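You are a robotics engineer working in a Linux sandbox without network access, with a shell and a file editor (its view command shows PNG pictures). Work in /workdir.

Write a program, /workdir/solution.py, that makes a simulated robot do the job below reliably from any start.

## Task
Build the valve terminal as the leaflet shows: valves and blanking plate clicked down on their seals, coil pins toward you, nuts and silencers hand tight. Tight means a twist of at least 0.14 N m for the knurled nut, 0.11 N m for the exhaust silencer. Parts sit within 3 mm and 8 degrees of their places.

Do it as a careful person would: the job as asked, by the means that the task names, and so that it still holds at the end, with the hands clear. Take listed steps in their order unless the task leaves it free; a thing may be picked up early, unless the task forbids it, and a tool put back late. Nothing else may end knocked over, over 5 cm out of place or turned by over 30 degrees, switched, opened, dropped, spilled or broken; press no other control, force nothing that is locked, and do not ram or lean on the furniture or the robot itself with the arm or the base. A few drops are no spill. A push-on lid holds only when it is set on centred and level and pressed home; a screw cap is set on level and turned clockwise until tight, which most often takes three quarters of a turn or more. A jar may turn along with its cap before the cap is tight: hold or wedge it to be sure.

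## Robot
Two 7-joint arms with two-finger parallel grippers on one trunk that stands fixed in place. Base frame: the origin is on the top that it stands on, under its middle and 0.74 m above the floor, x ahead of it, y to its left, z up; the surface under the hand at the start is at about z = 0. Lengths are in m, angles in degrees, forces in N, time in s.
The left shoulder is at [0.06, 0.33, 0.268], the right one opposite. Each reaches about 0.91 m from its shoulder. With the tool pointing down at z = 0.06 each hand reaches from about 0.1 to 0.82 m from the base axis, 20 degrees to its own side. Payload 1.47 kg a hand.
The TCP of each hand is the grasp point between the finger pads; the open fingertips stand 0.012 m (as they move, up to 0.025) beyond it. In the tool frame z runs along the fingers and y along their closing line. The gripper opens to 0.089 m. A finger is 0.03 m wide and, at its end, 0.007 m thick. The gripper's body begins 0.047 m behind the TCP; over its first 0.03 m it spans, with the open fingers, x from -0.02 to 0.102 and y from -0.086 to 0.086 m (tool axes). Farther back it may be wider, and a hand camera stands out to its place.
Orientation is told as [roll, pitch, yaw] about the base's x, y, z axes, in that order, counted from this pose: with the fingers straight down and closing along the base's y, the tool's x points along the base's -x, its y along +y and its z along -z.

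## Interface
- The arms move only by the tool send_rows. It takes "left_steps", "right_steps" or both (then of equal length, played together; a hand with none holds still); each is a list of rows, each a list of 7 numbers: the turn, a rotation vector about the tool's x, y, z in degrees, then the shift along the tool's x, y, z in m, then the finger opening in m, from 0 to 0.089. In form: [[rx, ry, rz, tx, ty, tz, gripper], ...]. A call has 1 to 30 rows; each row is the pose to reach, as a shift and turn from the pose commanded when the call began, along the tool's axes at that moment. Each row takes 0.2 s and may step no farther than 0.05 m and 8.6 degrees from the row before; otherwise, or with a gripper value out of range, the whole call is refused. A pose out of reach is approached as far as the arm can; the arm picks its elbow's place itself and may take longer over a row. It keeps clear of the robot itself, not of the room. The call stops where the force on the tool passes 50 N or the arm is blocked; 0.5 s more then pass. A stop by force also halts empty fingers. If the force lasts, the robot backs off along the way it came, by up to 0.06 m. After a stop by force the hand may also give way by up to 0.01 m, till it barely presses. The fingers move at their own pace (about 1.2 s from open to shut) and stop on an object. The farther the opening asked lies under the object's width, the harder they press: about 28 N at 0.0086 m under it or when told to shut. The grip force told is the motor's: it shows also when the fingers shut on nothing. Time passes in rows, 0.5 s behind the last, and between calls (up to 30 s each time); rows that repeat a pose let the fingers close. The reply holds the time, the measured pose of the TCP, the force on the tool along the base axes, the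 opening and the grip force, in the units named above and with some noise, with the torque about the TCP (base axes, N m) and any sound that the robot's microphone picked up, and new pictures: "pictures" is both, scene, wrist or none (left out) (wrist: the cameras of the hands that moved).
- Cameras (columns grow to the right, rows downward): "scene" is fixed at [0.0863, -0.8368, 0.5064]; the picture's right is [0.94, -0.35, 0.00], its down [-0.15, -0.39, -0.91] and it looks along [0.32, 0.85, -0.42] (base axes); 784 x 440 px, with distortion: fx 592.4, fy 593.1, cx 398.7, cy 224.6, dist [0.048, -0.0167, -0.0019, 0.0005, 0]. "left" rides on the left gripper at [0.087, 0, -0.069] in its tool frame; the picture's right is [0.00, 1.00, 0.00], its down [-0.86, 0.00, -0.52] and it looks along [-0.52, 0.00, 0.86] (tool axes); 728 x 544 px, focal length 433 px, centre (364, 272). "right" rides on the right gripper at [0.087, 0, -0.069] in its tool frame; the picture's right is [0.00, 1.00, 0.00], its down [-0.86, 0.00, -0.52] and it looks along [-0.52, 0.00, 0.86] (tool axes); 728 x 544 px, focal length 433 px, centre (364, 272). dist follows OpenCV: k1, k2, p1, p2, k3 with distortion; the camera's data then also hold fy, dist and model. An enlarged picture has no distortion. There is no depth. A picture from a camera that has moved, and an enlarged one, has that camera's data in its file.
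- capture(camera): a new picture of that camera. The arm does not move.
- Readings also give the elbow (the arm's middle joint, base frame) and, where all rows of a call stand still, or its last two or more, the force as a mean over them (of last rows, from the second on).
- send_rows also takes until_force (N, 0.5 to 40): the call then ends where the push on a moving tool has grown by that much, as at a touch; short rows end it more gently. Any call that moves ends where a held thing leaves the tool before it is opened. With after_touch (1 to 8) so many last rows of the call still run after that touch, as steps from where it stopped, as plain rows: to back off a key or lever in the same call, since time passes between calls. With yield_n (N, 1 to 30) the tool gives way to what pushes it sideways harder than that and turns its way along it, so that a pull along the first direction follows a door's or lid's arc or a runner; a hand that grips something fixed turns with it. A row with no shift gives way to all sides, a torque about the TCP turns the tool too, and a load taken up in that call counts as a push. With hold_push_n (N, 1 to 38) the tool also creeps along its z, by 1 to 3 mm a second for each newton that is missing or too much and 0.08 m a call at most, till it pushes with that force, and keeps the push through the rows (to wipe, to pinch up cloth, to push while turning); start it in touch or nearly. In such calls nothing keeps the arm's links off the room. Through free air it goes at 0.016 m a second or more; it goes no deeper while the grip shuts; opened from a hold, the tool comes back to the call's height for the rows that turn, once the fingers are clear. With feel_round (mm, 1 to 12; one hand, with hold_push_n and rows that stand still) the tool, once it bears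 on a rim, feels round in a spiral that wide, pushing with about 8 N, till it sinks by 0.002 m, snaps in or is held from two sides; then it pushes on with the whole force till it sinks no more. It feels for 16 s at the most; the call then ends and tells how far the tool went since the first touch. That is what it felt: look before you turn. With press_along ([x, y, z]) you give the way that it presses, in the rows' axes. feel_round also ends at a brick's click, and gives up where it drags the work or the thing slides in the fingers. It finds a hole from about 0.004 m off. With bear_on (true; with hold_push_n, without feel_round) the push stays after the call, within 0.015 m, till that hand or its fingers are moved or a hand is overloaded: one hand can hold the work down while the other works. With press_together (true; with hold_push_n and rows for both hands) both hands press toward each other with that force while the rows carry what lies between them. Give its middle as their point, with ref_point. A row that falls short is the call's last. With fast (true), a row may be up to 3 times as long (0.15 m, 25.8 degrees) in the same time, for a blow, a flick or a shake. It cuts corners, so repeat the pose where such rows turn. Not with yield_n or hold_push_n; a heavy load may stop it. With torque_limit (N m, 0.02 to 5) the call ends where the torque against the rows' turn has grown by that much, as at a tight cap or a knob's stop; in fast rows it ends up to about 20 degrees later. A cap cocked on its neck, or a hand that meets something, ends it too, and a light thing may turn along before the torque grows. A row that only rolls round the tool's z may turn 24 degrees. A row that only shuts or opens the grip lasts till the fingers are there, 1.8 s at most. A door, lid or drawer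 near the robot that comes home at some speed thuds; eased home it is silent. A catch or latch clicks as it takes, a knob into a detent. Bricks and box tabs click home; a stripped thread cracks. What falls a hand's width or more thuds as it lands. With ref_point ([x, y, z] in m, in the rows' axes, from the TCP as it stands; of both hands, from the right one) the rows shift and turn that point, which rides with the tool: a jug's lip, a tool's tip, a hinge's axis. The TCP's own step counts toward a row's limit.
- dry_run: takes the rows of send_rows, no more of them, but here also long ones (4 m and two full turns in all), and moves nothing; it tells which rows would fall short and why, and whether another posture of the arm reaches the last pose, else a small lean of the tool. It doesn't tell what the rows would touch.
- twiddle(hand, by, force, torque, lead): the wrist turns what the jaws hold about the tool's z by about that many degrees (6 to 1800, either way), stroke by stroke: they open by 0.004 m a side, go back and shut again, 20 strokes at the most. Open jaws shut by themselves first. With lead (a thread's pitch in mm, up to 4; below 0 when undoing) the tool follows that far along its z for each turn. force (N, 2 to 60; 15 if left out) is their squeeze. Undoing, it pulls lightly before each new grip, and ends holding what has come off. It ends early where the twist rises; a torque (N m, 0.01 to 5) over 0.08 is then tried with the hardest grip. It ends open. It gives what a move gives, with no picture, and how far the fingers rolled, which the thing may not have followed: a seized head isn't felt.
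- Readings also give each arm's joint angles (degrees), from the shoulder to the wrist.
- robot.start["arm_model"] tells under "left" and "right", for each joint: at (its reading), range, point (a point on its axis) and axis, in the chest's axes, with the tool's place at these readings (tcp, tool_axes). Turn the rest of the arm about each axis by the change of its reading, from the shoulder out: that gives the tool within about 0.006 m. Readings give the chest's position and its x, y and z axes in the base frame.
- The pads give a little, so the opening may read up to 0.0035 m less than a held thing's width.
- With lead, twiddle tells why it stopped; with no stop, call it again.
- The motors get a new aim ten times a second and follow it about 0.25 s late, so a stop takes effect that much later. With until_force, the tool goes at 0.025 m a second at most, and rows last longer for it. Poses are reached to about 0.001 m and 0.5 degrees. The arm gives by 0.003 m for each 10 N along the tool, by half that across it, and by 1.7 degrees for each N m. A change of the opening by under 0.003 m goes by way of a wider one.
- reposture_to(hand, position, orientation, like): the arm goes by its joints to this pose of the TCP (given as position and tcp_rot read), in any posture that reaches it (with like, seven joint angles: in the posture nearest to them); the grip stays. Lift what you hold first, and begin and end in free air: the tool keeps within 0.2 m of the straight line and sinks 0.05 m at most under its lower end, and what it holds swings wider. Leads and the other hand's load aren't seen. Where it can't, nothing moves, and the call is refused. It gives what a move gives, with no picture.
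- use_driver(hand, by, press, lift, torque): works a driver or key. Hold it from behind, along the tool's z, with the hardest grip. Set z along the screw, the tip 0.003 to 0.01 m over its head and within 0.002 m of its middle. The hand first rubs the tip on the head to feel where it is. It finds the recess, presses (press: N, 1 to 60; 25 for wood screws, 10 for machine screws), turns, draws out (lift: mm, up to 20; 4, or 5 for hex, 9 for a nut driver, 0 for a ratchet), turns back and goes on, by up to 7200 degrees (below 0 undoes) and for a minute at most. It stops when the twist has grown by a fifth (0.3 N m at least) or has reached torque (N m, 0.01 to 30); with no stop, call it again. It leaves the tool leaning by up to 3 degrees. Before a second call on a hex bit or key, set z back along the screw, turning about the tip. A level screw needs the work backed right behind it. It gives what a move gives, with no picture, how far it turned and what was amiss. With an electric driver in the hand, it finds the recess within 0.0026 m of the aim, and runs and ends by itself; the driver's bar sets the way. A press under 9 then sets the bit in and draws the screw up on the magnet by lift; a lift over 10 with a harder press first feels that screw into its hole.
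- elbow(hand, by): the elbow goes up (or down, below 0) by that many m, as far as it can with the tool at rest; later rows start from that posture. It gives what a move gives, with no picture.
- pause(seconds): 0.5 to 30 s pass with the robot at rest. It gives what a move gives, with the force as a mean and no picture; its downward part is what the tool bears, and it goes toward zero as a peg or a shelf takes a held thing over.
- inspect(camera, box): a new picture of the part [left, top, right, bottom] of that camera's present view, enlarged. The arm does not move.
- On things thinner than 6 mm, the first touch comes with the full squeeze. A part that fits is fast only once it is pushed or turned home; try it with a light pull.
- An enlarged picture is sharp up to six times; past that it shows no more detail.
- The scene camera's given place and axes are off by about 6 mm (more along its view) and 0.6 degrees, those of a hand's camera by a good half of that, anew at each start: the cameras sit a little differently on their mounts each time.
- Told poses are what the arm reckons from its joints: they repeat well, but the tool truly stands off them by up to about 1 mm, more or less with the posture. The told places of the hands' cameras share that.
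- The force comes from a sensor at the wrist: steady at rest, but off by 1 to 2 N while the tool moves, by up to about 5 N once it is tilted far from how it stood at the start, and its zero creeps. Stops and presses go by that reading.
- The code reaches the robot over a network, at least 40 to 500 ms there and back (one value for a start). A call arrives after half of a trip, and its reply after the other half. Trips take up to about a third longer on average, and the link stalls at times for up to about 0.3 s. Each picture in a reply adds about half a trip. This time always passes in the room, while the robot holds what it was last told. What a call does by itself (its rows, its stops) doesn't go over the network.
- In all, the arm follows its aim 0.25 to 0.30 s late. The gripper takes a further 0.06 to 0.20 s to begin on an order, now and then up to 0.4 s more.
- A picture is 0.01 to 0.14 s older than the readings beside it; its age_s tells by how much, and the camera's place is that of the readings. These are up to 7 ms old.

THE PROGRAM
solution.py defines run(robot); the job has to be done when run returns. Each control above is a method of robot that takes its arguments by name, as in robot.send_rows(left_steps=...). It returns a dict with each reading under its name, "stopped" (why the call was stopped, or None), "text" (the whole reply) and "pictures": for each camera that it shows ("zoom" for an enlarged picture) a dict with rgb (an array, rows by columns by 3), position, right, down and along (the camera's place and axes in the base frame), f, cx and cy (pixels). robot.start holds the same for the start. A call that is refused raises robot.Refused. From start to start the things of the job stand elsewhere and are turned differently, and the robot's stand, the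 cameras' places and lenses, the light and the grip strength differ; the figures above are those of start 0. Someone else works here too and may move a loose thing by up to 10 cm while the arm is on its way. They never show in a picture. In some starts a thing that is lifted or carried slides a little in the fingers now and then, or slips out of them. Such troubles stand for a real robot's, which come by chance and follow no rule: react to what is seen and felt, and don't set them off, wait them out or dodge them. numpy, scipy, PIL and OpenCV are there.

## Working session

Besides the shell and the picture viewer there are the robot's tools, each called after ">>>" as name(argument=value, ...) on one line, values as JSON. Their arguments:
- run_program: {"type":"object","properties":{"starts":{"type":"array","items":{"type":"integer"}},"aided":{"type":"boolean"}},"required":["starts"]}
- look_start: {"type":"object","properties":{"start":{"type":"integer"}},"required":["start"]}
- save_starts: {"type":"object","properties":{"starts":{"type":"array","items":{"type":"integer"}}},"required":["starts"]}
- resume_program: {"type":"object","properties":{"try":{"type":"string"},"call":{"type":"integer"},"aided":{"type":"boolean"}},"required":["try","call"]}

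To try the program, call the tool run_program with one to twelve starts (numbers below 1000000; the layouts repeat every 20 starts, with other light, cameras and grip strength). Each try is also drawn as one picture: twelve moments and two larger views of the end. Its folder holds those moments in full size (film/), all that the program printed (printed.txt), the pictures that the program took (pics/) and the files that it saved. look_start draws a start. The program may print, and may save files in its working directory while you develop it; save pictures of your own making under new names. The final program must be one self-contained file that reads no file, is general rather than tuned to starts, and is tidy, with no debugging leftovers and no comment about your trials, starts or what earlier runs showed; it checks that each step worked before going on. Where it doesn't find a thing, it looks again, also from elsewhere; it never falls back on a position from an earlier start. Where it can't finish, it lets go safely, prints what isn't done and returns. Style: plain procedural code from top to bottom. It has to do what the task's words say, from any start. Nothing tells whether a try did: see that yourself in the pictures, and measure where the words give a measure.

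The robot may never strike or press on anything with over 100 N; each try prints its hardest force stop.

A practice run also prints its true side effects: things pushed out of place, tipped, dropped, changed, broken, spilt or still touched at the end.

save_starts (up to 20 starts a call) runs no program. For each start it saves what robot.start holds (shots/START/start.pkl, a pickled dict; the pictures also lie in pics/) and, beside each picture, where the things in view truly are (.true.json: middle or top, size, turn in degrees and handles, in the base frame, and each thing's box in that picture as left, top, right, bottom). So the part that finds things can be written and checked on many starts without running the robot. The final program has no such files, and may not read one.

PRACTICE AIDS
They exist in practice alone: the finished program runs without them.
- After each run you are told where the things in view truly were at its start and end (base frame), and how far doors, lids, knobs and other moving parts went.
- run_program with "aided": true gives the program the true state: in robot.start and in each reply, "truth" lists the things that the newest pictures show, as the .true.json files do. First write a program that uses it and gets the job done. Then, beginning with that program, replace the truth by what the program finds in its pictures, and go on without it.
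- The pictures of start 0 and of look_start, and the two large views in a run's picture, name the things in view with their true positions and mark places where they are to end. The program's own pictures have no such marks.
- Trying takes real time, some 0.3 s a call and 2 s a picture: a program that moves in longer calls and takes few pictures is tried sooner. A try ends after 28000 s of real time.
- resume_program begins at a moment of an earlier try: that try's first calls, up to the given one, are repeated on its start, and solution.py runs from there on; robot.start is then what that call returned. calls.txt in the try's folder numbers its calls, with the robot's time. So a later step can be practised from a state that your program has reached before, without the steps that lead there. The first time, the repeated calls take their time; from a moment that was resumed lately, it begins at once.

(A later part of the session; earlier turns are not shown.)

```bash
cd /workdir && cat src/d_scene.py
```

```text
# ---------------------------------------------------------------- finding things in a picture

def best_match(plan, corner, step, points, weights):
    """The level pose at which these weighted points gather most from the plan, and their mean there."""
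    rim = int(np.abs(points).sum(1).max() / step) + 2
    padded = np.pad(plan, rim)
    guesses = []
    for angle in np.arange(-24, 24.1, 1.5):
        cells = np.round(apply(turn(z=angle), points) / step).astype(int) + rim
        votes = sum(weight * padded[x:x + plan.shape[0], y:y + plan.shape[1]] for (x, y, _), weight in zip(cells, weights))
        place = corner + step * np.array(np.unravel_index(votes.argmax(), votes.shape))
        guesses.append((votes.max() / len(points), shift(*place) @ turn(z=angle)))
    return max(guesses, key=first)


def find_manifold(view):
    """The manifold's pose from the pattern of its dark ports, or None."""
    grey = cv2.GaussianBlur(view["rgb"].mean(2, dtype=np.float32), (0, 0), 0.8) + 5
    dark = 1 - grey / cv2.morphologyEx(grey, cv2.MORPH_CLOSE, np.ones((31, 31), np.uint8))
    corner = np.array([150.0, -450.0])
    plan = from_above(view, (dark * view["open"]).astype(np.float32), DECK, corner, (500, 1000), 1.0)
    spots = np.clip(cv2.GaussianBlur(plan, (0, 0), 2) - cv2.GaussianBlur(plan, (0, 0), 9), -0.1, 0.25)
    votes, pose = best_match(spots, corner, 1, [(x, y, 0) for _, x, y in PORTS], [1] * len(PORTS))
    pose, share = refine([view], SHAPES["manifold"], pose, np.array([10, 10, 5, 1, 1, 5.0]), (3, 2, 1.5))
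    return shift(*pose[:2, 3]) @ turn(z=heading(pose)) if votes > 0.165 and share > 0.6 else None


def fit_mount(views, manifold):
    """How the camera truly sits, against its told place, and the manifold's pose, from several views."""
    ports = np.array([(x, y, DECK) for _, x, y in PORTS] + [(x, y, DECK) for x in (-28, 28) for y in (-90, 0, 90)])
    seen = []
    for view in views:
        _, pose = sweep([view], SHAPES["manifold"], manifold, lattice(15, 1), 1.0)
        pose, share = refine([view], SHAPES["manifold"], pose, np.array([10, 10, 5, 1, 1, 5.0]), (3, 2, 1, 0.8))
        pixels = project(view, apply(pose, ports))
        if share > 0.55:
            seen.append((view, ports[in_picture(view, pixels)], pixels[in_picture(view, pixels)]))
    if len(seen) < 3:
        return None

    def unpack(x):
        return shift(*x[:3]) @ turn(*x[3:6]), manifold @ shift(*x[6:8]) @ turn(z=x[8])

    def misses(x):
        mount, pose = unpack(x)
        gaps = [(project(dict(view, pose=view["told"] @ mount), apply(pose, points)) - pixels).ravel()
                for view, points, pixels in seen]
        return np.concatenate(gaps + [x[:3] / 10, x[3:6]])

    return unpack(least_squares(misses, np.zeros(9), loss="soft_l1", f_scale=0.5).x)


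HUES = {"green": (-160, -128, 0.3), "yellow": (-90, -73, 0.6), "brown": (-73, -50, 0.28),
        "orange": (-50, -18, 0.42), "red": (-15, 10, 0.4), "blue": (100, 145, 0.35)}


def tints(view):
    """Log brightness and the log ratios of red and of blue to green."""
    red, green, blue = cv2.split(np.log(cv2.GaussianBlur(view["rgb"].astype(np.float32), (0, 0), 1.2) + 8))
    return cv2.merge([(red + green + blue) / 3, red - green, blue - green])


def bench_tint(views, manifold):
    found = []
    for view in views:
        pixels = project(view, apply(manifold @ shift(-60), lattice(200, 10)))
        found.append(sample(tints(view), pixels[None])[0][in_sight(view, pixels)])
    return np.median(np.vstack(found), axis=0)


def colour_mask(view, colour):
    """Where the picture has this colour. Colours are told against the bench, which is a little green."""
    if colour not in view:
        light, red, blue = cv2.split(tints(view) - view["tint"] - np.float32([0, 0.08, 0.08]))
        hue, depth = np.degrees(np.arctan2(blue, red)), np.hypot(red, blue)
        masks = {name: (hue > low) & (hue < high) & (depth > least) for name, (low, high, least) in HUES.items()}
        masks["bench"] = (red + blue < -0.095) & (np.abs(red - blue) < 0.12) & (depth < 0.22)
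        masks["grey"] = (depth < 0.16) & (light > -0.9) & ~masks["bench"]
        masks["dark"] = light < -0.8
        masks["black"] = (depth < 0.3) & masks["dark"] & ~masks["bench"]
        view.update({name: (mask & view["open"]).astype(np.uint8) for name, mask in masks.items()})
    return view[colour]


def colour_share(views, colour, points):
    """The share of this colour at the points, over all views that have them in sight."""
    found = []
    for view in views:
        pixels = project(view, points)
        found.extend(sample(colour_mask(view, colour), pixels[None])[0][in_sight(view, pixels)])
    return np.mean(found) if found else 0.0


def changed(view, old):
    """Where the view differs from an older one that was taken from about the same place."""
    pixels = np.dstack(np.meshgrid(*map(np.arange, view["open"].shape[::-1])))
    now, before = tints(view), sample(tints(old), project(old, on_level(view, pixels, DECK)))
    before += np.median((now - before)[view["open"]], axis=0)
    beyond = np.maximum(now - cv2.dilate(before, np.ones((3, 3))), cv2.erode(before, np.ones((3, 3))) - now)
    marks = cv2.morphologyEx((beyond > [0.12, 0.07, 0.07]).any(2).astype(np.uint8), cv2.MORPH_OPEN, np.ones((2, 2)))
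    return cv2.morphologyEx(marks, cv2.MORPH_CLOSE, np.ones((11, 11)))


def bench_plan(views, area, things=()):
    """In cells of 2 mm: 1 where some view shows the bare bench, -1 where something unknown covers it, else 0."""
    bare = covered = False
    for view in views:
        known = outline_mask(view, things, 2)
        clear = (colour_mask(view, "bench") | cv2.dilate(colour_mask(view, "yellow"), np.ones((9, 9)))) > 0
        bare = bare | from_above(view, (clear & ~known).astype(np.uint8), 0, *area, 2)
        covered = covered | from_above(view, (view["open"] & ~clear & ~known).astype(np.uint8), 0, *area, 2)
    return np.where(bare, 1.0, -1.0 * covered).astype(np.float32)


def find_leaflet(views, manifold):
    """The pose of the leaflet's stand, from its foot: bare bench before it and beside it."""
    area = manifold[:2, 3] + (70, -420), (220, 840)
    along = np.arange(-200, 201, 20)
    before = [(-5, y, 0) for y in along] + [(x, y, 0) for x in (3, 9, 15) for y in (-226, -218, 218, 226)]
    behind = [(5, y, 0) for y in along] + [(30, y, 0) for y in along] + [(5, y, 0) for y in (-207, -204, 204, 207)]
    votes, pose = best_match(bench_plan(views, area), area[0], 2, before + behind, [1] * len(before) + [-1] * len(behind))
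    return pose if votes > 0.5 else None


def find_clutter(views, area, things):
    """Points on whatever else lies flat on the bench."""
    covered = (bench_plan(views, area, things) < 0).astype(np.uint8)
    cells = np.argwhere(cv2.erode(covered, np.ones((3, 3)))[::2, ::2])
    return np.c_[area[0] + 4 * cells, np.full(len(cells), 13.0)]


def blobs(views, kind, colour, levels, area, others):
    """Places on these levels with a patch of the part's colour and about its size, the plainest first."""
    unknown = [(view["open"] & ~outline_mask(view, others, 0)).astype(np.float32) for view in views]
    merits, spread = [], BLOB_SIZE[kind] / 2
    for z in levels:
        votes = sum(from_above(view, colour_mask(view, colour) * mask, z, *area, 2) for view, mask in zip(views, unknown))
        plan = votes / np.maximum(sum(from_above(view, mask, z, *area, 2) for view, mask in zip(views, unknown)), 1)
        merits.append(cv2.GaussianBlur(plan, (0, 0), spread) - cv2.GaussianBlur(plan, (0, 0), 2.2 * spread))
    merit, level = np.max(merits, axis=0), np.argmax(merits, axis=0)
    peaks = np.argwhere((merit == cv2.dilate(merit, np.ones((9, 9)))) & (merit > 0.1))
    return [np.array([*(area[0] + 2 * peak), levels[level[tuple(peak)]]])
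            for peak in sorted(peaks, key=lambda peak: -merit[tuple(peak)])]


def best_views(views, place, size, others):
    around = place + lattice(size, size / 2)
    bodies = [(inverse(pose), shape["planes"]) for shape, pose in others]
    merits = []
    for view in views:
        clear = in_sight(view, project(view, place + 2 * (around - place)))
        for back, planes in bodies:
            clear[clear] = ~hidden(apply(back, around[clear]), apply(back, view["pose"][:3, 3]), planes)
        offset = view["pose"][:3, 3] - place
        merits.append(max(0, clear.mean() - 0.4) ** 2 * offset[2] / (offset @ offset))
    return [views[i] for i in np.argsort(merits)[::-1][:3] if merits[i] > 0.45 * max(merits)]


def nearby(things, place, reach=80):
    return [(shape, pose) for shape, pose in things if gap_to(shape, pose, place) < reach]


def likeness(views, kind, pose, others):
    """1 where the part's sides look as they should in this pose; each wrong patch halves it."""
    result = 1.0
    for shade, wanted, points in PATCHES.get(kind, []):
        points, found = apply(pose, points), []
        for view in views:
            pixels = project(view, points)
            keep = in_sight(view, pixels)
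            for shape, at in [(SHAPES[kind], pose), *others]:
                keep &= ~hidden(apply(inverse(at), points), apply(inverse(at), view["pose"][:3, 3]), shape["planes"])
            found.extend(sample(colour_mask(view, shade), pixels[None])[0][keep] == wanted)
        if len(found) > 7:
            result *= np.interp(np.mean(found), (0.05, 0.3) if shade == "grey" else (0.3, 0.65), (0.5, 1))
    return result


def rate(views, kind, colour, pose, others):
    """How well the views bear this pose out (0 to 1): by its edges, its colour and the bench around it."""
    core = apply(pose, CORES[kind])
    if core[:, 2].min() < -1 or any(gap_to(shape, at, core).min() < -2.7 for shape, at in others):
        return 0.0
    edges, _ = sweep(views, SHAPES[kind], pose, np.zeros((1, 3)), 0.6, others)
    inside = min(1.0, colour_share(views, colour, core) / 0.45)
    thing, spill = [(SHAPES[kind], pose)], []
    for view in views:
        rim = outline_mask(view, thing, 6) & ~outline_mask(view, thing, 2.5) & ~outline_mask(view, others, 1)
        spill.extend((colour_mask(view, colour) | colour_mask(view, "black"))[rim & view["open"]])
    outside = np.clip(1.2 - (3.3 if kind == "blank" else 1.6) * np.sum(spill) / (len(spill) + 20), 0.2, 1)
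    return edges * inside * outside * likeness(views, kind, pose, others)


def settle(views, kind, colour, pose, others, askew=False):
    """A part's pose drawn onto its edges, with its rating. Unless it lies askew, it keeps its height and tilt."""
    turning = SYMMETRY[kind] > 1 or abs(pose[2, 2]) < 0.99
    freedom = np.array([10.0, 10, 10, 20, 20, 20]) * [1, 1, askew, askew, askew, turning]
    pose, _ = refine(views, SHAPES[kind], pose, freedom, (3, 2.5, 1.5, 0.8) if askew else (2.5, 1.5, 0.8), others)
    return rate(views, kind, colour, pose, others), pose


def fit_part(views, kind, colour, place, rests, others):
    """The rating and pose of a part seen near this place, resting in one of the given ways."""
    views, others = best_views(views, place, BLOB_SIZE[kind], others), nearby(others, place)
    guesses = []
    for rest in rests if views else []:
        for angle in range(0, SYMMETRY[kind] if abs(rest[2, 2]) > 0.99 else 360, 12):
            pose = turn(z=angle) @ rest
            middle = middle_of(kind, pose)
            centre = np.mean([on_level(view, project(view, place), middle[2]) for view in views], axis=0)
            guesses.append(sweep(views[:2], SHAPES[kind], shift(*(centre - middle)) @ pose, lattice(9, 1.5), 1.2))
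    return max((settle(views, kind, colour, pose, others)
                for pose in likeliest(views, kind, guesses, 2 + 2 * len(rests), others)), key=first, default=(0.0, None))


def fit_askew(views, kind, colour, place, others):
    """The rating and pose of a part that may lean on something or lie on top of it."""
    offsets = np.vstack([lattice(7.5, 2.5) + (0, 0, z) for z in range(-12, 7, 6)])
    guesses, others = [], nearby(others, place)
    for tilt in ASKEW if SYMMETRY[kind] > 1 else [(0, angle) for angle in range(0, 181, 12)]:
        for angle in range(0, 360, 15):
            pose = turn(z=angle) @ resting(kind, tilt)
            x, y, z = place - middle_of(kind, pose)
            guesses.append(sweep(views, SHAPES[kind], shift(x, y, max(z, 12)) @ pose, offsets, 1.5))
    return max((settle(views, kind, colour, pose, others, True) for pose in likeliest(views, kind, guesses, 20, others)),
               key=first)


def likeliest(views, kind, guesses, count, others):
    guesses = sorted(guesses, key=first, reverse=True)[:5 * count]
    guesses = [(score * likeness(views, kind, pose, others) ** 0.3, pose) for score, pose in guesses]
    return [pose for _, pose in sorted(guesses, key=first, reverse=True)[:count]]


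def find_parts(views, kind, colour, area, rests, others):
    """The ratings and poses of such parts in the area, the best first."""
    z = np.mean([middle_of(kind, rest)[2] for rest in rests])
    places = (place for place in blobs(views, kind, colour, [z], area, others)
              if colour_share(views, "bench", place + circle(3 * BLOB_SIZE[kind], 0)) > 0.1
              and not nearby(others, place, 1))
    fits = [fit_part(views, kind, colour, place, rests, others) for place in itertools.islice(places, 20)]
    found = []
    for score, pose in sorted(fits, key=first, reverse=True):
        if score > 0 and all(apart(pose, other) > 15 for _, other in found):
            found.append((score, pose))
    return found
```

```bash
cd /workdir && pkill -f "sleep 60"; cat > solution.py <<'E'
def run(robot):
    r = robot.capture(camera="left")
    T = r["truth"]; T = T["things"] if isinstance(T, dict) else T
    for t in T:
        if "nut" in t["name"]: print(t)
E
sed -n 505,516p runs/015_start40/calls.txt
```

```text
505 1198.4 s send_rows
506 1204.2 s send_rows
507 1204.3 s capture
508 1207.2 s send_rows
509 1207.3 s capture
510 1208.8 s dry_run
511 1210.3 s send_rows
512 1210.4 s capture
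513 1214.3 s send_rows
514 1216.2 s send_rows
515 1216.2 s capture
516 1217.8 s send_rows
```

>>> resume_program(try="015_start40", call=509, aided=true)

```text
start 40: the program ran to its end; ended at 1208 s after 1 calls; force stops 0; side effects: none; picture: runs/016_start40/film.png
truly, at the start (base frame, m): seal plate middle [0.22, 0.094, 0.012], turned -90.0 degrees; solenoid coil middle [0.407, -0.164, 0.014], turned -32.0 degrees; seal plate middle [0.22, 0.032, 0.012], turned -90.0 degrees; solenoid coil middle [0.283, -0.281, 0.014], turned 153.0 degrees; seal plate middle [0.22, -0.03, 0.012], turned -90.0 degrees; seal plate middle [0.22, -0.092, 0.012], turned -90.0 degrees; solenoid coil middle [0.099, -0.237, 0.014], turned 2.0 degrees; seal plate middle [0.22, -0.154, 0.012], turned -90.0 degrees; solenoid coil middle [0.356, -0.233, 0.014], turned 1.0 degrees; switching valve middle [0.408, 0.185, 0.033], turned 59.0 degrees; knurled nut middle [0.137, -0.051, 0.006], turned -52.0 degrees; switching valve middle [0.21, 0.366, 0.033], turned -127.0 degrees; knurled nut middle [0.129, -0.163, 0.006], turned -179.0 degrees; blanking plate middle [0.323, 0.176, 0.009], turned 35.0 degrees; switching valve middle [0.489, 0.241, 0.033], turned -108.0 degrees; knurled nut middle [0.456, 0.106, 0.006], turned 89.0 degrees
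truly, at the end (base frame, m): seal plate middle [0.34, -0.102, 0.032], turned -90.0 degrees; solenoid coil middle [0.346, 0.042, 0.078], turned -92.0 degrees; knurled nut middle [0.134, -0.126, 0.006], turned 158.0 degrees; blanking plate middle [0.34, -0.03, 0.044], turned -90.0 degrees; knurled nut middle [0.349, 0.042, 0.097], turned 68.0 degrees; switching valve middle [0.34, -0.102, 0.068], turned -90.0 degrees; exhaust silencer middle [0.275, -0.048, 0.026], turned 49.0 degrees; exhaust silencer middle [0.514, -0.296, 0.026], turned -113.0 degrees; seal rest middle [0.22, -0.03, 0.005], turned -90.0 degrees; red connector middle [0.349, -0.692, 0.007], turned -90.0 degrees; red air tube middle [0.246, -0.665, 0.003]; red connector middle [0.349, -0.638, 0.007], turned -90.0 degrees; blue connector middle [0.349, -0.562, 0.007], turned -90.0 degrees; blue air tube middle [0.246, -0.535, 0.003]; blue connector middle [0.349, -0.508, 0.007], turned -90.0 degrees; silencer stand middle [0.42, -0.292, 0.008], turned -90.0 degrees
{'name': 'knurled nut', 'centre': [0.349, 0.006, 0.097], 'size': [0.019, 0.018, 0.011], 'yaw': -13.0, 'tilt': 0, 'foot_top_z': [0.091, 0.102]}
{'name': 'knurled nut', 'centre': [0.134, -0.126, 0.006], 'size': [0.019, 0.018, 0.011], 'yaw': 158.0, 'tilt': 180, 'foot_top_z': [0.0, 0.011]}
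{'name': 'knurled nut', 'centre': [0.349, 0.042, 0.097], 'size': [0.019, 0.018, 0.011], 'yaw': 68.0, 'tilt': 0, 'foot_top_z': [0.092, 0.103]}
```

```bash
cd /workdir; awk '$1>=562 && $1<=646' runs/015_start40/trace.txt | grep -v "fast': True} \[\]" | cut -c1-210; grep -h "heard" runs/*/trace.txt | grep -o "heard: [a-z ,]*" | sort | uniq -c
cat > solution.py <<'E'
import numpy as np
from PIL import Image
def run(robot):
    r = robot.capture(camera="left")
    T = r["truth"]; T = T["things"] if isinstance(T, dict) else T
    p = r["pictures"]["left"]; ims = []
    for t in T:
        if "nut" in t["name"]:
            d = np.array(t["centre"]) - p["position"]; z = d @ p["along"]
            u, v, s = p["cx"] + p["f"] * (d @ p["right"]) / z, p["cy"] + p["f"] * (d @ p["down"]) / z, 0.02 * p["f"] / z
            try:
                q = robot.inspect(camera="left", box=[int(u - s), int(v - s), int(u + s), int(v + s)])["pictures"]["zoom"]["rgb"]
                ims.append(np.asarray(Image.fromarray(np.asarray(q, np.uint8)).resize((420, 420)))); print(t["tilt"], np.shape(q))
            except robot.Refused as e: print(e)
    Image.fromarray(np.hstack(ims)).save("nuts.png")
E
```

```text
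565 1356.9 right <351.1 -101.0 117.9 y-60 l1> [0.15 0.17 -0.50] w 28.5 0.1 F [0.20 -0.30 0.50] J [8, -10, 30, 146, 8, 44, -88] {'until_force': 7} []
566 1358.5 right <351.0 -101.1 118.0 y-60 l1> [0.05 0.07 -0.40] w 18.0 23.8 F [-1.1 -0.60 0.80] J [8, -10, 30, 146, 8, 44, -88] {} []
568 1359.6 right <351.0 -101.1 118.0 y-60 l1> [0.05 0.07 -0.52] w 18.0 23.6 F [-1.1 -0.60 0.90] J [8, -10, 30, 146, 8, 44, -88] {'until_force': 3.5} []
569 1366.2 right <351.8 -101.7 118.2 y60 l1> [-0.06 -0.66 -0.30] w 18.0 24.9 F [-1.0 -0.50 0.80] J [-17, -14, 55, 145, 18, 45, 144] {'hold_push_n': 3, 'torque_limit': 0.2} []
570 1367.0 right <351.9 -101.5 118.2 y52 l1> [0.07 -0.39 -0.30] w 18.0 23.7 F [-2.2 -1.3 3.8] J [-18, -15, 56, 145, 18, 46, 151] {'hold_push_n': 3, 'torque_limit': 0.2} []
571 1368.5 right <352.0 -101.4 117.2 y52 l1> [0.17 -0.29 -1.0] w 25.7 0.1 F [-0.40 -0.30 0.70] J [-19, -14, 56, 145, 18, 45, 152] {} []
586 1394.3 right <350.8 -101.6 129.9 y-102> [0.00 0.00 -0.10] w 26.0 0.0 F [-0.40 0.00 0.40] J [12, -12, 26, 146, 7, 45, -46] {} []
587 1395.5 right <350.3 -102.0 150.0 y-102> [-0.54 -0.43 0.00] w 26.0 0.1 F [-0.50 0.00 0.30] J [12, -14, 26, 144, 8, 49, -46] {} []
588 1396.8 right <350.9 -101.7 195.3 y-102> [-0.03 -0.19 0.30] w 26.0 0.2 F [-0.60 -0.10 0.60] J [12, -19, 24, 140, 9, 58, -47] {} []
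613 1453.6 right <365.6 -102.2 120.9 y-171 l9> [-0.02 -0.15 -0.01] w 28.5 0.0 F [-0.30 -0.20 0.80] J [1, -15, 37, 152, 17, 32, 15] {'until_force': 7} []
614 1455.5 right <365.9 -102.3 122.2 y-171 l9> [0.28 -0.25 1.3] w 18.0 24.0 F [-0.60 -0.80 3.3] J [1, -15, 37, 152, 17, 33, 15] {} []
616 1457.1 right <365.7 -102.1 132.3 y-171 l9> [0.08 -0.05 -0.61] w 18.0 23.5 F [-0.80 0.10 0.80] J [2, -17, 36, 151, 18, 35, 14] {'until_force': 12} []
617 1458.5 right <357.2 -109.3 188.7 y-169 l9> [0.13 0.08 -0.44] w 18.0 23.7 F [0.00 -0.10 0.20] J [4, -27, 31, 148, 19, 48, 11] {} []
620 1463.5 right <192.4 198.5 45.4 y-104 l15> [0.34 0.04 0.39] w 18.0 23.5 F [-0.80 -0.10 0.80] J [38, 29, 36, 123, -41, 22, 30] {} []
622 1466.9 right <192.6 198.4 29.8 y-104 l15> [0.54 -0.06 2.7] w 18.0 24.2 F [-0.70 -0.50 1.3] J [41, 31, 33, 122, -44, 21, 32] {'until_force': 4} ["stopped in row 12 (right hand): the force on the tool changed
623 1468.2 right <191.7 198.6 29.8 y-104 l15> [-0.90 0.20 0.00] w 25.7 0.1 F [-0.80 -0.10 1.1] J [41, 31, 33, 122, -44, 21, 32] {} []
624 1469.4 right <191.0 192.9 49.4 y-104 l15> [-0.36 -0.47 0.28] w 25.7 0.0 F [-0.90 -0.10 0.70] J [38, 28, 36, 124, -41, 22, 29] {} []
625 1470.7 right <187.8 181.7 91.7 y-104 l15> [-0.78 -0.36 -0.89] w 25.7 0.0 F [-0.70 -0.20 0.10] J [31, 20, 44, 128, -32, 26, 23] {} []
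629 1479.1 right <197.5 190.5 26.5 y136> [-0.65 0.47 -0.49] w 28.5 0.1 F [-0.40 -0.50 0.50] J [55, 32, 22, 112, -18, 39, 132] {'until_force': 7} []
630 1481.0 right <197.4 190.5 26.8 y136> [-0.75 0.47 -0.19] w 18.9 24.6 F [-0.40 -0.40 0.90] J [55, 32, 22, 112, -18, 39, 132] {} []
632 1482.7 right <197.4 190.2 39.3 y136> [-0.75 0.17 0.31] w 18.9 25.3 F [-0.50 -0.50 0.20] J [54, 30, 22, 112, -17, 41, 131] {'until_force': 12} []
633 1484.4 right <196.8 188.2 105.4 y136> [-0.43 -0.25 0.46] w 18.9 24.9 F [-0.60 -0.20 0.60] J [52, 23, 25, 111, -13, 49, 128] {} []
636 1490.4 right <345.4 -96.5 133.3 y-38> [-1.5 -0.42 -0.48] w 18.9 25.5 F [-0.40 -0.20 0.60] J [26, -12, 13, 146, 4, 45, -106] {} []
638 1491.6 right <344.0 -97.3 133.4 y-38> [-0.74 -0.26 -0.00] w 18.9 25.2 F [-0.80 -0.10 0.50] J [26, -12, 13, 146, 4, 45, -106] {} []
640 1492.7 right <342.9 -97.9 132.1 y-38> [-1.4 -0.60 -1.1] w 18.9 25.2 F [-0.40 0.20 0.60] J [26, -12, 13, 146, 4, 45, -106] {} []
642 1494.7 right <343.3 -97.9 129.2 y-38> [-0.98 -0.60 10.4] w 18.9 25.5 F [-0.70 -0.10 1.5] J [26, -12, 13, 147, 4, 44, -106] {'until_force': 3.5} ["stopped in row 6 (right hand): the force on the tool changed
643 1500.0 right <340.0 -96.9 122.4 y-38> [-3.3 1.0 -6.8] w 18.9 24.6 F [-0.90 0.20 1.8] J [26, -11, 14, 148, 4, 43, -105] {'hold_push_n': 4, 'feel_round': 3} ['the right tool went since the first touch: [-0.00
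644 1507.4 right <346.3 -109.5 121.2 y82> [0.31 0.07 -1.2] w 18.9 24.4 F [-0.80 -0.20 -0.30] J [1, -14, 37, 148, 12, 44, 126] {'hold_push_n': 3, 'torque_limit': 0.2} ['heard: pop']
645 1508.7 right <343.1 -108.7 118.5 y58> [0.34 -0.10 -3.9] w 18.9 25.0 F [-0.30 -0.10 0.90] J [-2, -15, 40, 149, 14, 43, 149] {'hold_push_n': 3, 'torque_limit': 0.2} []
646 1509.9 right <343.2 -108.5 118.5 y58> [0.44 0.10 0.00] w 26.0 0.1 F [-0.50 -0.10 0.90] J [-2, -15, 40, 149, 14, 43, 149] {} []
      1 heard: pop
     97 heard: snap
      8 heard: thud
```

>>> resume_program(try="015_start40", call=509, aided=true)

```text
start 40: the program ran to its end; ended at 1208 s after 3 calls; force stops 0; side effects: none; picture: runs/017_start40/film.png
truly, at the start (base frame, m): seal plate middle [0.22, 0.094, 0.012], turned -90.0 degrees; solenoid coil middle [0.407, -0.164, 0.014], turned -32.0 degrees; seal plate middle [0.22, 0.032, 0.012], turned -90.0 degrees; solenoid coil middle [0.283, -0.281, 0.014], turned 153.0 degrees; seal plate middle [0.22, -0.03, 0.012], turned -90.0 degrees; seal plate middle [0.22, -0.092, 0.012], turned -90.0 degrees; solenoid coil middle [0.099, -0.237, 0.014], turned 2.0 degrees; seal plate middle [0.22, -0.154, 0.012], turned -90.0 degrees; solenoid coil middle [0.356, -0.233, 0.014], turned 1.0 degrees; switching valve middle [0.408, 0.185, 0.033], turned 59.0 degrees; knurled nut middle [0.137, -0.051, 0.006], turned -52.0 degrees; switching valve middle [0.21, 0.366, 0.033], turned -127.0 degrees; knurled nut middle [0.129, -0.163, 0.006], turned -179.0 degrees; blanking plate middle [0.323, 0.176, 0.009], turned 35.0 degrees; switching valve middle [0.489, 0.241, 0.033], turned -108.0 degrees; knurled nut middle [0.456, 0.106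, 0.006], turned 89.0 degrees
truly, at the end (base frame, m): seal plate middle [0.34, -0.102, 0.032], turned -90.0 degrees; solenoid coil middle [0.346, 0.042, 0.078], turned -92.0 degrees; knurled nut middle [0.134, -0.126, 0.006], turned 158.0 degrees; blanking plate middle [0.34, -0.03, 0.044], turned -90.0 degrees; knurled nut middle [0.349, 0.042, 0.097], turned 68.0 degrees; switching valve middle [0.34, -0.102, 0.068], turned -90.0 degrees; exhaust silencer middle [0.275, -0.048, 0.026], turned 49.0 degrees; exhaust silencer middle [0.514, -0.296, 0.026], turned -113.0 degrees; seal rest middle [0.22, -0.03, 0.005], turned -90.0 degrees; red connector middle [0.349, -0.692, 0.007], turned -90.0 degrees; red air tube middle [0.246, -0.665, 0.003]; red connector middle [0.349, -0.638, 0.007], turned -90.0 degrees; blue connector middle [0.349, -0.562, 0.007], turned -90.0 degrees; blue air tube middle [0.246, -0.535, 0.003]; blue connector middle [0.349, -0.508, 0.007], turned -90.0 degrees; silencer stand middle [0.42, -0.292, 0.008], turned -90.0 degrees
180 (544, 728, 3)
-2334 is not a number from 0 to 544
```

View /workdir/runs/017_start40/nuts.png

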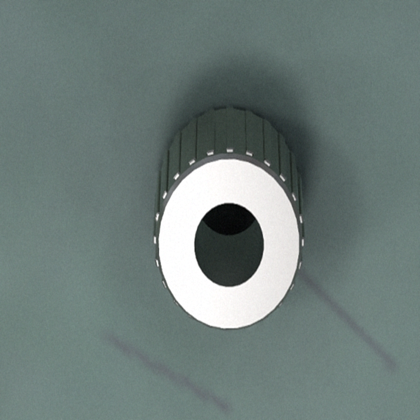

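```bash
cd /workdir && python3 my/show.py p 015_start40 604 606 609 635 637 641 && cat src/a_geom.py | head -80
```

```text
"""Builds the valve terminal: seals, valves and blanking plate, coils, nuts, silencers.

Lengths are in millimetres and angles in degrees; poses are 4 x 4 matrices in the base frame.
Each part has its origin under the middle of its foot, its z upward and its front toward its -x.
"""
import functools
import heapq
import itertools

import cv2
import numpy as np
from scipy.optimize import least_squares
from scipy.spatial import ConvexHull, cKDTree
from scipy.spatial.transform import Rotation


# ---------------------------------------------------------------- poses

def shift(x=0.0, y=0.0, z=0.0):
    pose = np.eye(4)
    pose[:3, 3] = x, y, z
    return pose


def turn(x=0.0, y=0.0, z=0.0):
    pose = np.eye(4)
    pose[:3, :3] = cv2.Rodrigues(np.radians([x, y, z]))[0]
    return pose


def inverse(pose):
    back = np.eye(4)
    back[:3, :3] = pose[:3, :3].T
    back[:3, 3] = -pose[:3, :3].T @ pose[:3, 3]
    return back


def apply(pose, points):
    return np.asarray(points, float) @ pose[:3, :3].T + pose[:3, 3]


def rotation_vector(pose):
    return Rotation.from_matrix(pose[:3, :3]).as_rotvec(degrees=True)


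def heading(pose):
    return np.degrees(np.arctan2(-pose[0, 1], pose[1, 1]))


def lean(pose):
    return np.degrees(np.arccos(np.clip(pose[2, 2], -1, 1)))


def wrap(angle, period=360.0):
    return (angle + period / 2) % period - period / 2


def unit(vectors):
    return vectors / (np.linalg.norm(vectors, axis=-1, keepdims=True) + 1e-12)


def angle_between(a, b):
    return np.degrees(np.arccos(np.clip((np.trace(a[:3, :3].T @ b[:3, :3]) - 1) / 2, -1, 1)))


def first(pair):
    return pair[0]


def apart(a, b):
    """Distance between two poses as seen from above."""
    return np.linalg.norm(a[:2, 3] - b[:2, 3])


# ---------------------------------------------------------------- shapes

def slab(x0, x1, y0, y1, z0, z1, cut=0.0):
    """Corners of a box whose upright edges are cut off."""
    outline = {(x, y) for x in (x0, x1) for y in (y0 + cut, y1 - cut)}
    outline |= {(x, y) for x in (x0 + cut, x1 - cut) for y in (y0, y1)}
```

View /workdir/my/t.png

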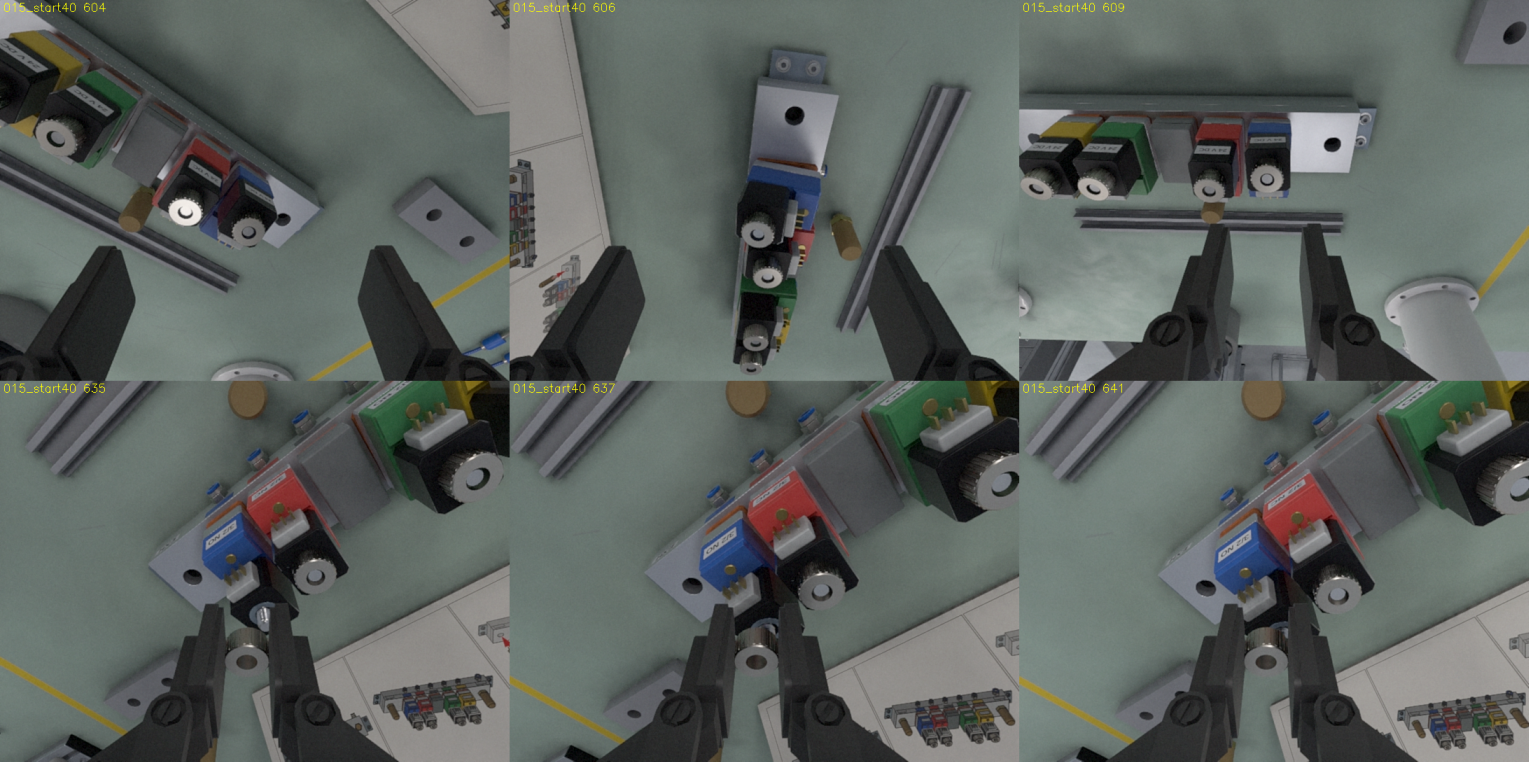

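```bash
cd /workdir && awk '($1>=284 && $1<=286) || ($1>=246 && $1<=248)' runs/015_start40/trace.txt | cut -c1-520; awk '($1>=522 && $1<=541) || ($1>=571 && $1<=590)' runs/015_start40/trace.txt | cut -c1-170; python3 my/show.py p 015_start40 561 564 567 590 592 594
```

```text
246 399.1 left <339.9 -67.3 67.8 y90> [-0.45 0.35 12.2] w 49.9 27.7 F [-0.70 0.00 0.50] J [14, 23, 42, 124, -23, 41, -18] {'until_force': 10} ["stopped in row 10 (left hand): the force on the tool changed by as much as was asked; the commanded pose now lies on the row's line, as far along as the tool got"]
247 403.8 left <340.0 -67.0 62.7 y90> [0.10 0.30 -5.1] w 49.9 28.3 F [-0.20 -0.30 0.90] J [14, 23, 42, 124, -24, 41, -18] {'hold_push_n': 15, 'feel_round': 3} ['the left tool went since the first touch: [0.0, 0.0003, -0.0049]', 'heard: snap', 'stopped in row 3 (left hand): it sank and bears again, or is held from two sides; the commanded pose is now the measured one']
248 405.0 left <340.0 -67.0 62.7 y90> [0.00 0.00 0.00] w 56.7 0.0 F [0.20 -0.40 0.20] J [14, 23, 42, 124, -24, 41, -18] {} []
284 455.8 left <339.9 -103.2 66.7 y-90> [-1.6 -0.31 7.7] w 49.9 28.4 F [1.0 -1.0 -2.5] J [-70, -38, 122, 115, 42, 51, 119] {'until_force': 10} ["stopped in row 11 (left hand): the force on the tool changed by as much as was asked; the commanded pose now lies on the row's line, as far along as the tool got"]
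285 458.3 left <340.1 -103.1 62.9 y-90> [0.20 0.10 -3.8] w 49.9 27.7 F [-0.10 -0.50 0.90] J [-70, -38, 122, 115, 43, 51, 118] {'hold_push_n': 15, 'feel_round': 3} ['the left tool went since the first touch: [0.0001, 0.0001, -0.0036]', 'heard: snap', 'stopped in row 3 (left hand): it sank and bears again, or is held from two sides; the commanded pose is now the measured one']
286 459.5 left <340.0 -103.0 62.8 y-90> [-0.10 0.10 -0.10] w 56.7 0.0 F [0.40 -0.40 0.20] J [-70, -38, 122, 115, 43, 51, 118] {} []
522 1226.7 left <349.2 -103.9 118.0 y-131> [0.83 1.8 0.10] w 18.3 23.3 F [0.40 -0.50 0.70] J [16, 23, 44, 113, -21, 52, 120] {'until_force': 3.5} []
523 1233.3 left <348.3 -103.6 118.3 y-11> [1.1 1.5 0.40] w 18.0 23.0 F [1.7 -0.10 2.7] J [-7, 48, 77, 111, -53, 67, -100] {'hold_push_n': 3, 'torque_limit': 0.2} []
524 1234.8 left <348.2 -103.7 118.3 y-43> [0.60 1.3 0.40] w 18.0 23.8 F [1.3 0.00 3.1] J [-8, 52, 80, 110, -56, 70, -130] {'hold_push_n': 3, 'torque_limit': 0.2} []
525 1236.2 left <348.5 -102.7 117.3 y-43> [0.90 2.3 -1.0] w 25.7 0.1 F [0.60 -0.50 0.30] J [-8, 53, 80, 110, -56, 70, -130] {} []
526 1239.4 left <348.0 -103.9 125.6 y164> [0.38 1.9 -0.78] w 25.7 0.2 F [0.70 -0.60 0.20] J [12, 24, 49, 113, -23, 53, 56] {'fast': True} []
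528 1243.2 left <348.0 -106.0 126.8 y164> [0.38 -0.24 2.9] w 0.00 22.7 F [-0.70 1.4 5.8] J [12, 24, 49, 112, -23, 53, 56] {'fast': True} []
530 1266.1 left <348.8 -106.6 126.8 y164> [1.2 -0.84 5.4] w 0.00 21.9 F [0.20 -0.20 9.2] J [19, 21, 40, 113, -18, 52, 52] {'fast': True} []
532 1269.3 left <348.0 -106.6 126.9 y163> [0.38 -0.84 5.5] w 0.00 22.5 F [-1.2 1.6 9.4] J [19, 21, 40, 113, -18, 52, 52] {'fast': True} []
534 1272.5 left <347.3 -107.0 126.9 y163> [-0.32 -1.2 5.5] w 0.00 22.8 F [-3.0 1.8 11.5] J [19, 21, 40, 113, -17, 52, 52] {'fast': True} []
536 1275.6 left <347.0 -106.7 126.8 y163> [-0.62 -0.94 5.4] w 0.00 22.6 F [-2.6 2.9 11.8] J [20, 21, 40, 113, -17, 52, 52] {'fast': True} []
538 1298.3 left <349.2 -106.7 126.9 y164> [1.6 -0.94 5.5] w 0.00 22.4 F [0.40 0.70 9.3] J [25, 20, 34, 112, -14, 52, 50] {'fast': True} []
540 1302.0 left <348.3 -105.3 126.8 y163> [1.0 -0.70 0.10] w 26.0 0.0 F [0.40 -0.60 0.10] J [24, 20, 35, 113, -14, 52, 50] {} []
541 1303.3 left <348.1 -105.1 147.1 y163> [0.68 -0.43 0.40] w 26.0 0.1 F [0.40 -0.70 0.20] J [24, 18, 35, 112, -12, 54, 49] {} []
571 1368.5 right <352.0 -101.4 117.2 y52 l1> [0.17 -0.29 -1.0] w 25.7 0.1 F [-0.40 -0.30 0.70] J [-19, -14, 56, 145, 18, 45, 152] {} []
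572 1371.7 right <351.0 -101.2 125.8 y-102> [-0.37 -0.36 -0.70] w 25.7 0.0 F [-1.0 -0.20 0.70] J [11, -11, 27, 146, 7, 44, -46] {'fast': True} []
574 1374.3 right <351.7 -99.2 128.7 y-102> [0.33 1.6 4.7] w 0.00 20.0 F [-5.1 -1.2 11.6] J [11, -11, 27, 146, 7, 45, -45] {'fast': True} []
576 1377.5 right <350.8 -99.3 128.7 y-102> [-0.57 1.5 7.2] w 0.00 19.6 F [-5.1 -1.9 15.7] J [11, -11, 27, 146, 8, 45, -46] {'fast': True} []
578 1380.8 right <352.4 -99.1 129.2 y-102> [1.0 1.7 7.7] w 0.00 20.3 F [-5.9 -1.4 16.5] J [11, -11, 27, 145, 7, 45, -45] {'fast': True} []
580 1383.9 right <352.1 -99.3 129.0 y-102> [0.73 1.5 7.5] w 0.00 21.9 F [-6.4 -1.5 17.2] J [12, -11, 27, 145, 7, 45, -45] {'fast': True} []
582 1387.1 right <352.2 -99.7 128.7 y-101> [0.83 1.1 7.2] w 0.00 21.8 F [-5.9 -1.4 17.2] J [12, -11, 27, 146, 7, 45, -46] {'fast': True} []
584 1390.3 right <353.2 -99.2 129.4 y-102> [1.8 1.6 7.9] w 0.00 21.8 F [-4.1 -2.9 17.8] J [12, -11, 27, 145, 7, 45, -45] {'fast': True} []
586 1394.3 right <350.8 -101.6 129.9 y-102> [0.00 0.00 -0.10] w 26.0 0.0 F [-0.40 0.00 0.40] J [12, -12, 26, 146, 7, 45, -46] {} []
587 1395.5 right <350.3 -102.0 150.0 y-102> [-0.54 -0.43 0.00] w 26.0 0.1 F [-0.50 0.00 0.30] J [12, -14, 26, 144, 8, 49, -46] {} []
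588 1396.8 right <350.9 -101.7 195.3 y-102> [-0.03 -0.19 0.30] w 26.0 0.2 F [-0.60 -0.10 0.60] J [12, -19, 24, 140, 9, 58, -47] {} []
589 1399.0 right <327.8 -92.8 240.2 y-22> [0.07 -0.59 0.20] w 88.7 0.1 F [-0.60 0.00 0.60] J [28, -23, 12, 137, 5, 65, -122] {'fast': True} []
```

View /workdir/my/t.png

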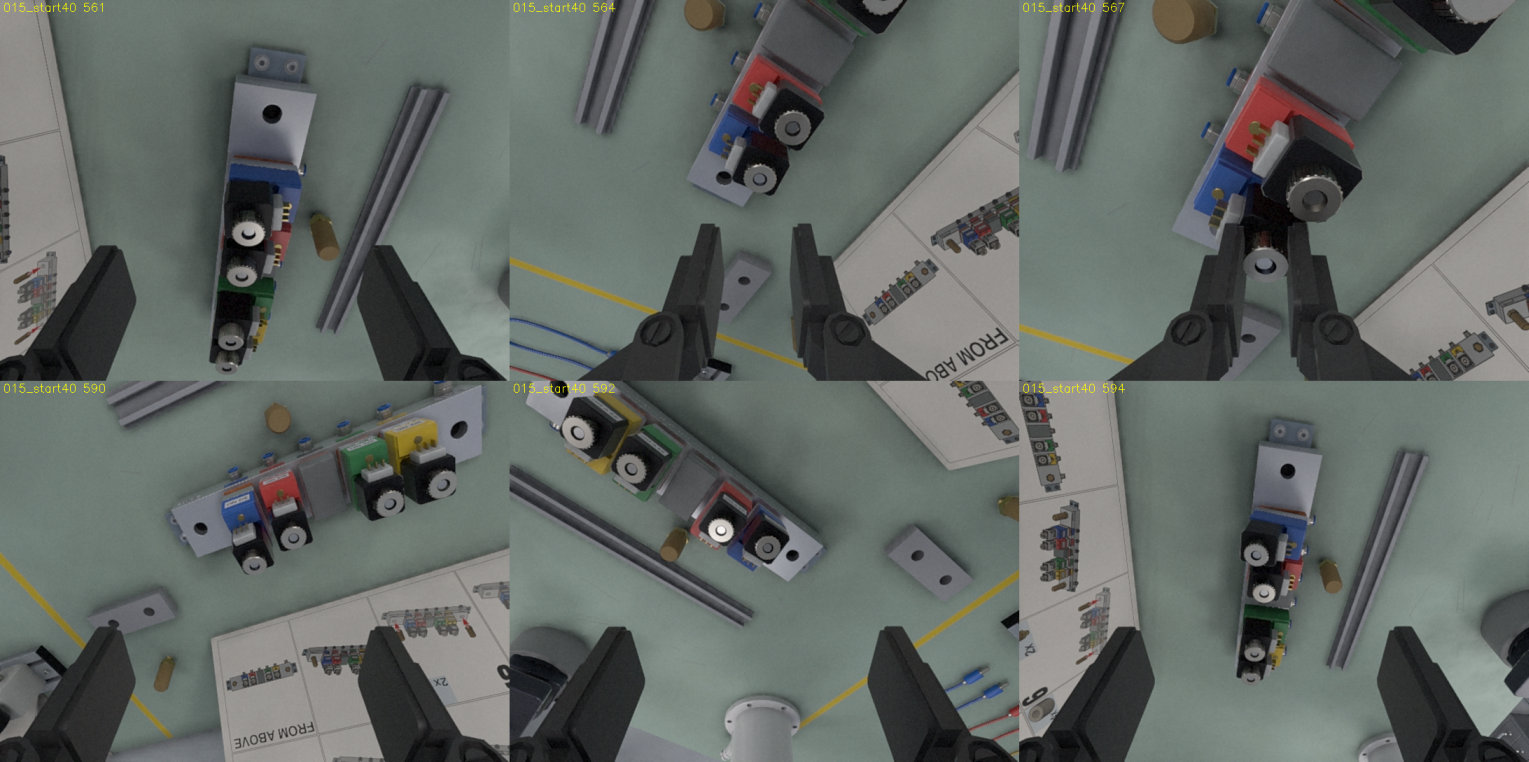

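```bash
cd /workdir && grep -H "TRUE" runs/01[24]*/notes.txt runs/00*/notes.txt | grep -E "t(1[0-9][0-9]|[6-9][0-9])" | cut -c1-200 | head -50; cat my/t9.py; sed -n 80,140p src/a_geom.py
```

```text
runs/012_start0/notes.txt:#302 examined valve [433.1 171.2 28.0] 0.55 <432.8 193.1 15.0 y170 l90> TRUE [427, 159, 15] y-24.0 t90
runs/012_start0/notes.txt:#326 examined valve [431.4 154.0 20.0] 0.54 <434.5 176.9 15.0 y160 l90> TRUE [423, 144, 15] y-5.0 t90
runs/012_start0/notes.txt:#370 examined valve [432.8 180.1 20.0] 0.52 <414.6 195.0 15.0 y63 l90> TRUE [445, 179, 15] y230.0 t90
runs/012_start0/notes.txt:#931 examined coil [443.7 436.7 20.0] 0.67 <443.2 449.4 13.9 y-178 l90> TRUE [447, 436, 14] y113.0 t90
runs/012_start0/notes.txt:#1349 examined coil [310.5 -210.9 20.0] 0.61 <320.1 -219.7 13.9 y-133 l90> TRUE [313, -209, 14] y-63.0 t90
runs/012_start0/notes.txt:#1373 examined coil [483.2 -82.2 20.0] 0.52 <481.1 -94.8 13.9 y-3 l90> TRUE [479, -82, 14] y-79.0 t90
runs/012_start4/notes.txt:#930 examined valve [415.4 324.0 28.0] 0.57 <413.4 300.8 15.0 y-17 l90> TRUE [424, 333, 15] y167.0 t90
runs/012_start4/notes.txt:#969 examined valve [458.2 283.8 28.0] 0.54 <460.5 261.6 15.0 y-5 l90> TRUE [464, 295, 15] y175.0 t90
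runs/012_start4/notes.txt:#1182 examined valve [400.4 388.1 28.0] 0.41 <417.0 403.2 15.0 y123 l90> TRUE [390, 385, 15] y-48.0 t90
runs/012_start7/notes.txt:#385 examined coil [441.0 -84.1 20.0] 0.61 <432.7 -94.2 13.9 y141 l90> TRUE [443, -86, 14] y232.0 t90
runs/012_start7/notes.txt:#409 examined coil [458.3 222.9 20.0] 0.65 <455.0 210.2 13.9 y166 l90> TRUE [460, 222, 14] y257.0 t90
runs/012_start8/notes.txt:#380 examined coil [172.3 -120.8 20.0] 0.62 <185.3 -118.9 13.9 y100 l90> TRUE [173, -124, 14] y-13.0 t90
runs/012_start8/notes.txt:#422 examined nut [352.7 197.3 12.0] 0.37 <351.4 192.8 9.3 y66 l90> TRUE [353, 198, 9] y67.0 t90
exec(open('/workdir/my/off.py').read())
def state(f):
    c,n,_=pickle.load(open(f,'rb'));c['fixed']=[(SHAPES[k],p) for k,p in c['fixed']];c['clutter']=c['clutter'].astype(float);return c,steps()[-n]
if __name__=='__main__':
  for f in sys.argv[1:]:
    c,(kind,col,seat)=state('runs/'+f);seat=c['manifold']@seat
    for part in loose_parts(c,kind,col):
        t0=time.time();print(kind,fmt(part['pose']))
        for plan,ends in itertools.islice(plans(c,part,seat,[]),6):
            take=part['pose']@plan['grasp'];print('  ',plan['hand'],plan['rough'],'%.0f'%plan['cost'],plan['width'],fmt(take@DOWN),fmt(apply(take,(0,0,-247))),ends and ends[0]['direct'],'%.1f'%(time.time()-t0))
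        t0=time.time();print([fmt(p@DOWN) for p in route(plan['hand'],rest_pose(plan['hand']),stand_off(take,40),obstacles(c,part),gripper_boxes(40))],time.time()-t0)
    outline |= {(x, y) for x in (x0 + cut, x1 - cut) for y in (y0, y1)}
    return np.array([(x, y, z) for x, y in sorted(outline) for z in (z0, z1)], float)


def circle(radius, z, x=0.0, y=0.0, sides=32):
    angles = np.arange(sides) * 2 * np.pi / sides
    return np.c_[x + radius * np.cos(angles), y + radius * np.sin(angles), np.full(sides, float(z))]


def lathe(profile, x=0.0, y=0.0):
    return np.vstack([circle(radius, z, x, y) for radius, z in profile])


def planes_of(corners):
    return np.unique(np.round(ConvexHull(corners).equations, 5) + 0.0, axis=0)


def skin_of(corners):
    """Points all over a convex solid, the closer the smaller it is."""
    spacing = 2.5 + np.ptp(corners, axis=0).mean() / 25
    points = [corners]
    for a, b, c in corners[ConvexHull(corners).simplices]:
        steps = np.linspace(0, 1, int(max(np.linalg.norm([b - a, c - a, c - b], axis=1)) / spacing) + 2)
        s, t = (grid.reshape(-1, 1) for grid in np.meshgrid(steps, steps))
        points.append((a + s * (b - a) + t * (c - a))[(s + t)[:, 0] < 1.001])
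    points = np.vstack(points)
    return points[np.unique(np.round(points / spacing), axis=0, return_index=True)[1]]


def make_shape(solids, rings=(), plain=(), spacing=1.5):
    """Edge points of convex solids and of rings (radius, z, x, y, side) on their level faces.

    Plain solids take up room and hide edges, but their own edges aren't looked for.
    """
    rows = []
    for corners in solids:
        hull = ConvexHull(corners)
        for i, k in itertools.product(range(len(hull.simplices)), range(3)):
            j = hull.neighbors[i, k]
            one, other = hull.equations[i, :3], hull.equations[j, :3]
            if j > i and one @ other < 0.9999:
                a, b = corners[np.delete(hull.simplices[i], k)]
                count = max(1, round(np.linalg.norm(b - a) / spacing))
                for t in (np.arange(count) + 0.5) / count:
                    rows.append([*(a + t * (b - a)), *unit(b - a), *one, *other, one @ other < 0.6])
    for radius, z, x, y, side in rings:
        for p in circle(radius, z, x, y, max(16, round(radius * 6))):
            rows.append([*p, (y - p[1]) / radius, (p[0] - x) / radius, 0, 0, 0, side, 0, 0, side, 1])
    bodies = list(solids) + list(plain)
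    return {"edges": np.array(rows, float), "solids": bodies, "corners": np.vstack(bodies),
            "planes": [planes_of(corners) for corners in bodies], "skin": np.vstack([skin_of(c) for c in bodies])}


def gap_to(shape, pose, points):
    """How far the points are outside the shape at least; below zero inside."""
    local = apply(inverse(pose), points)
    return np.min([(local @ planes[:, :3].T + planes[:, 3]).max(-1) for planes in shape["planes"]], axis=0)
```

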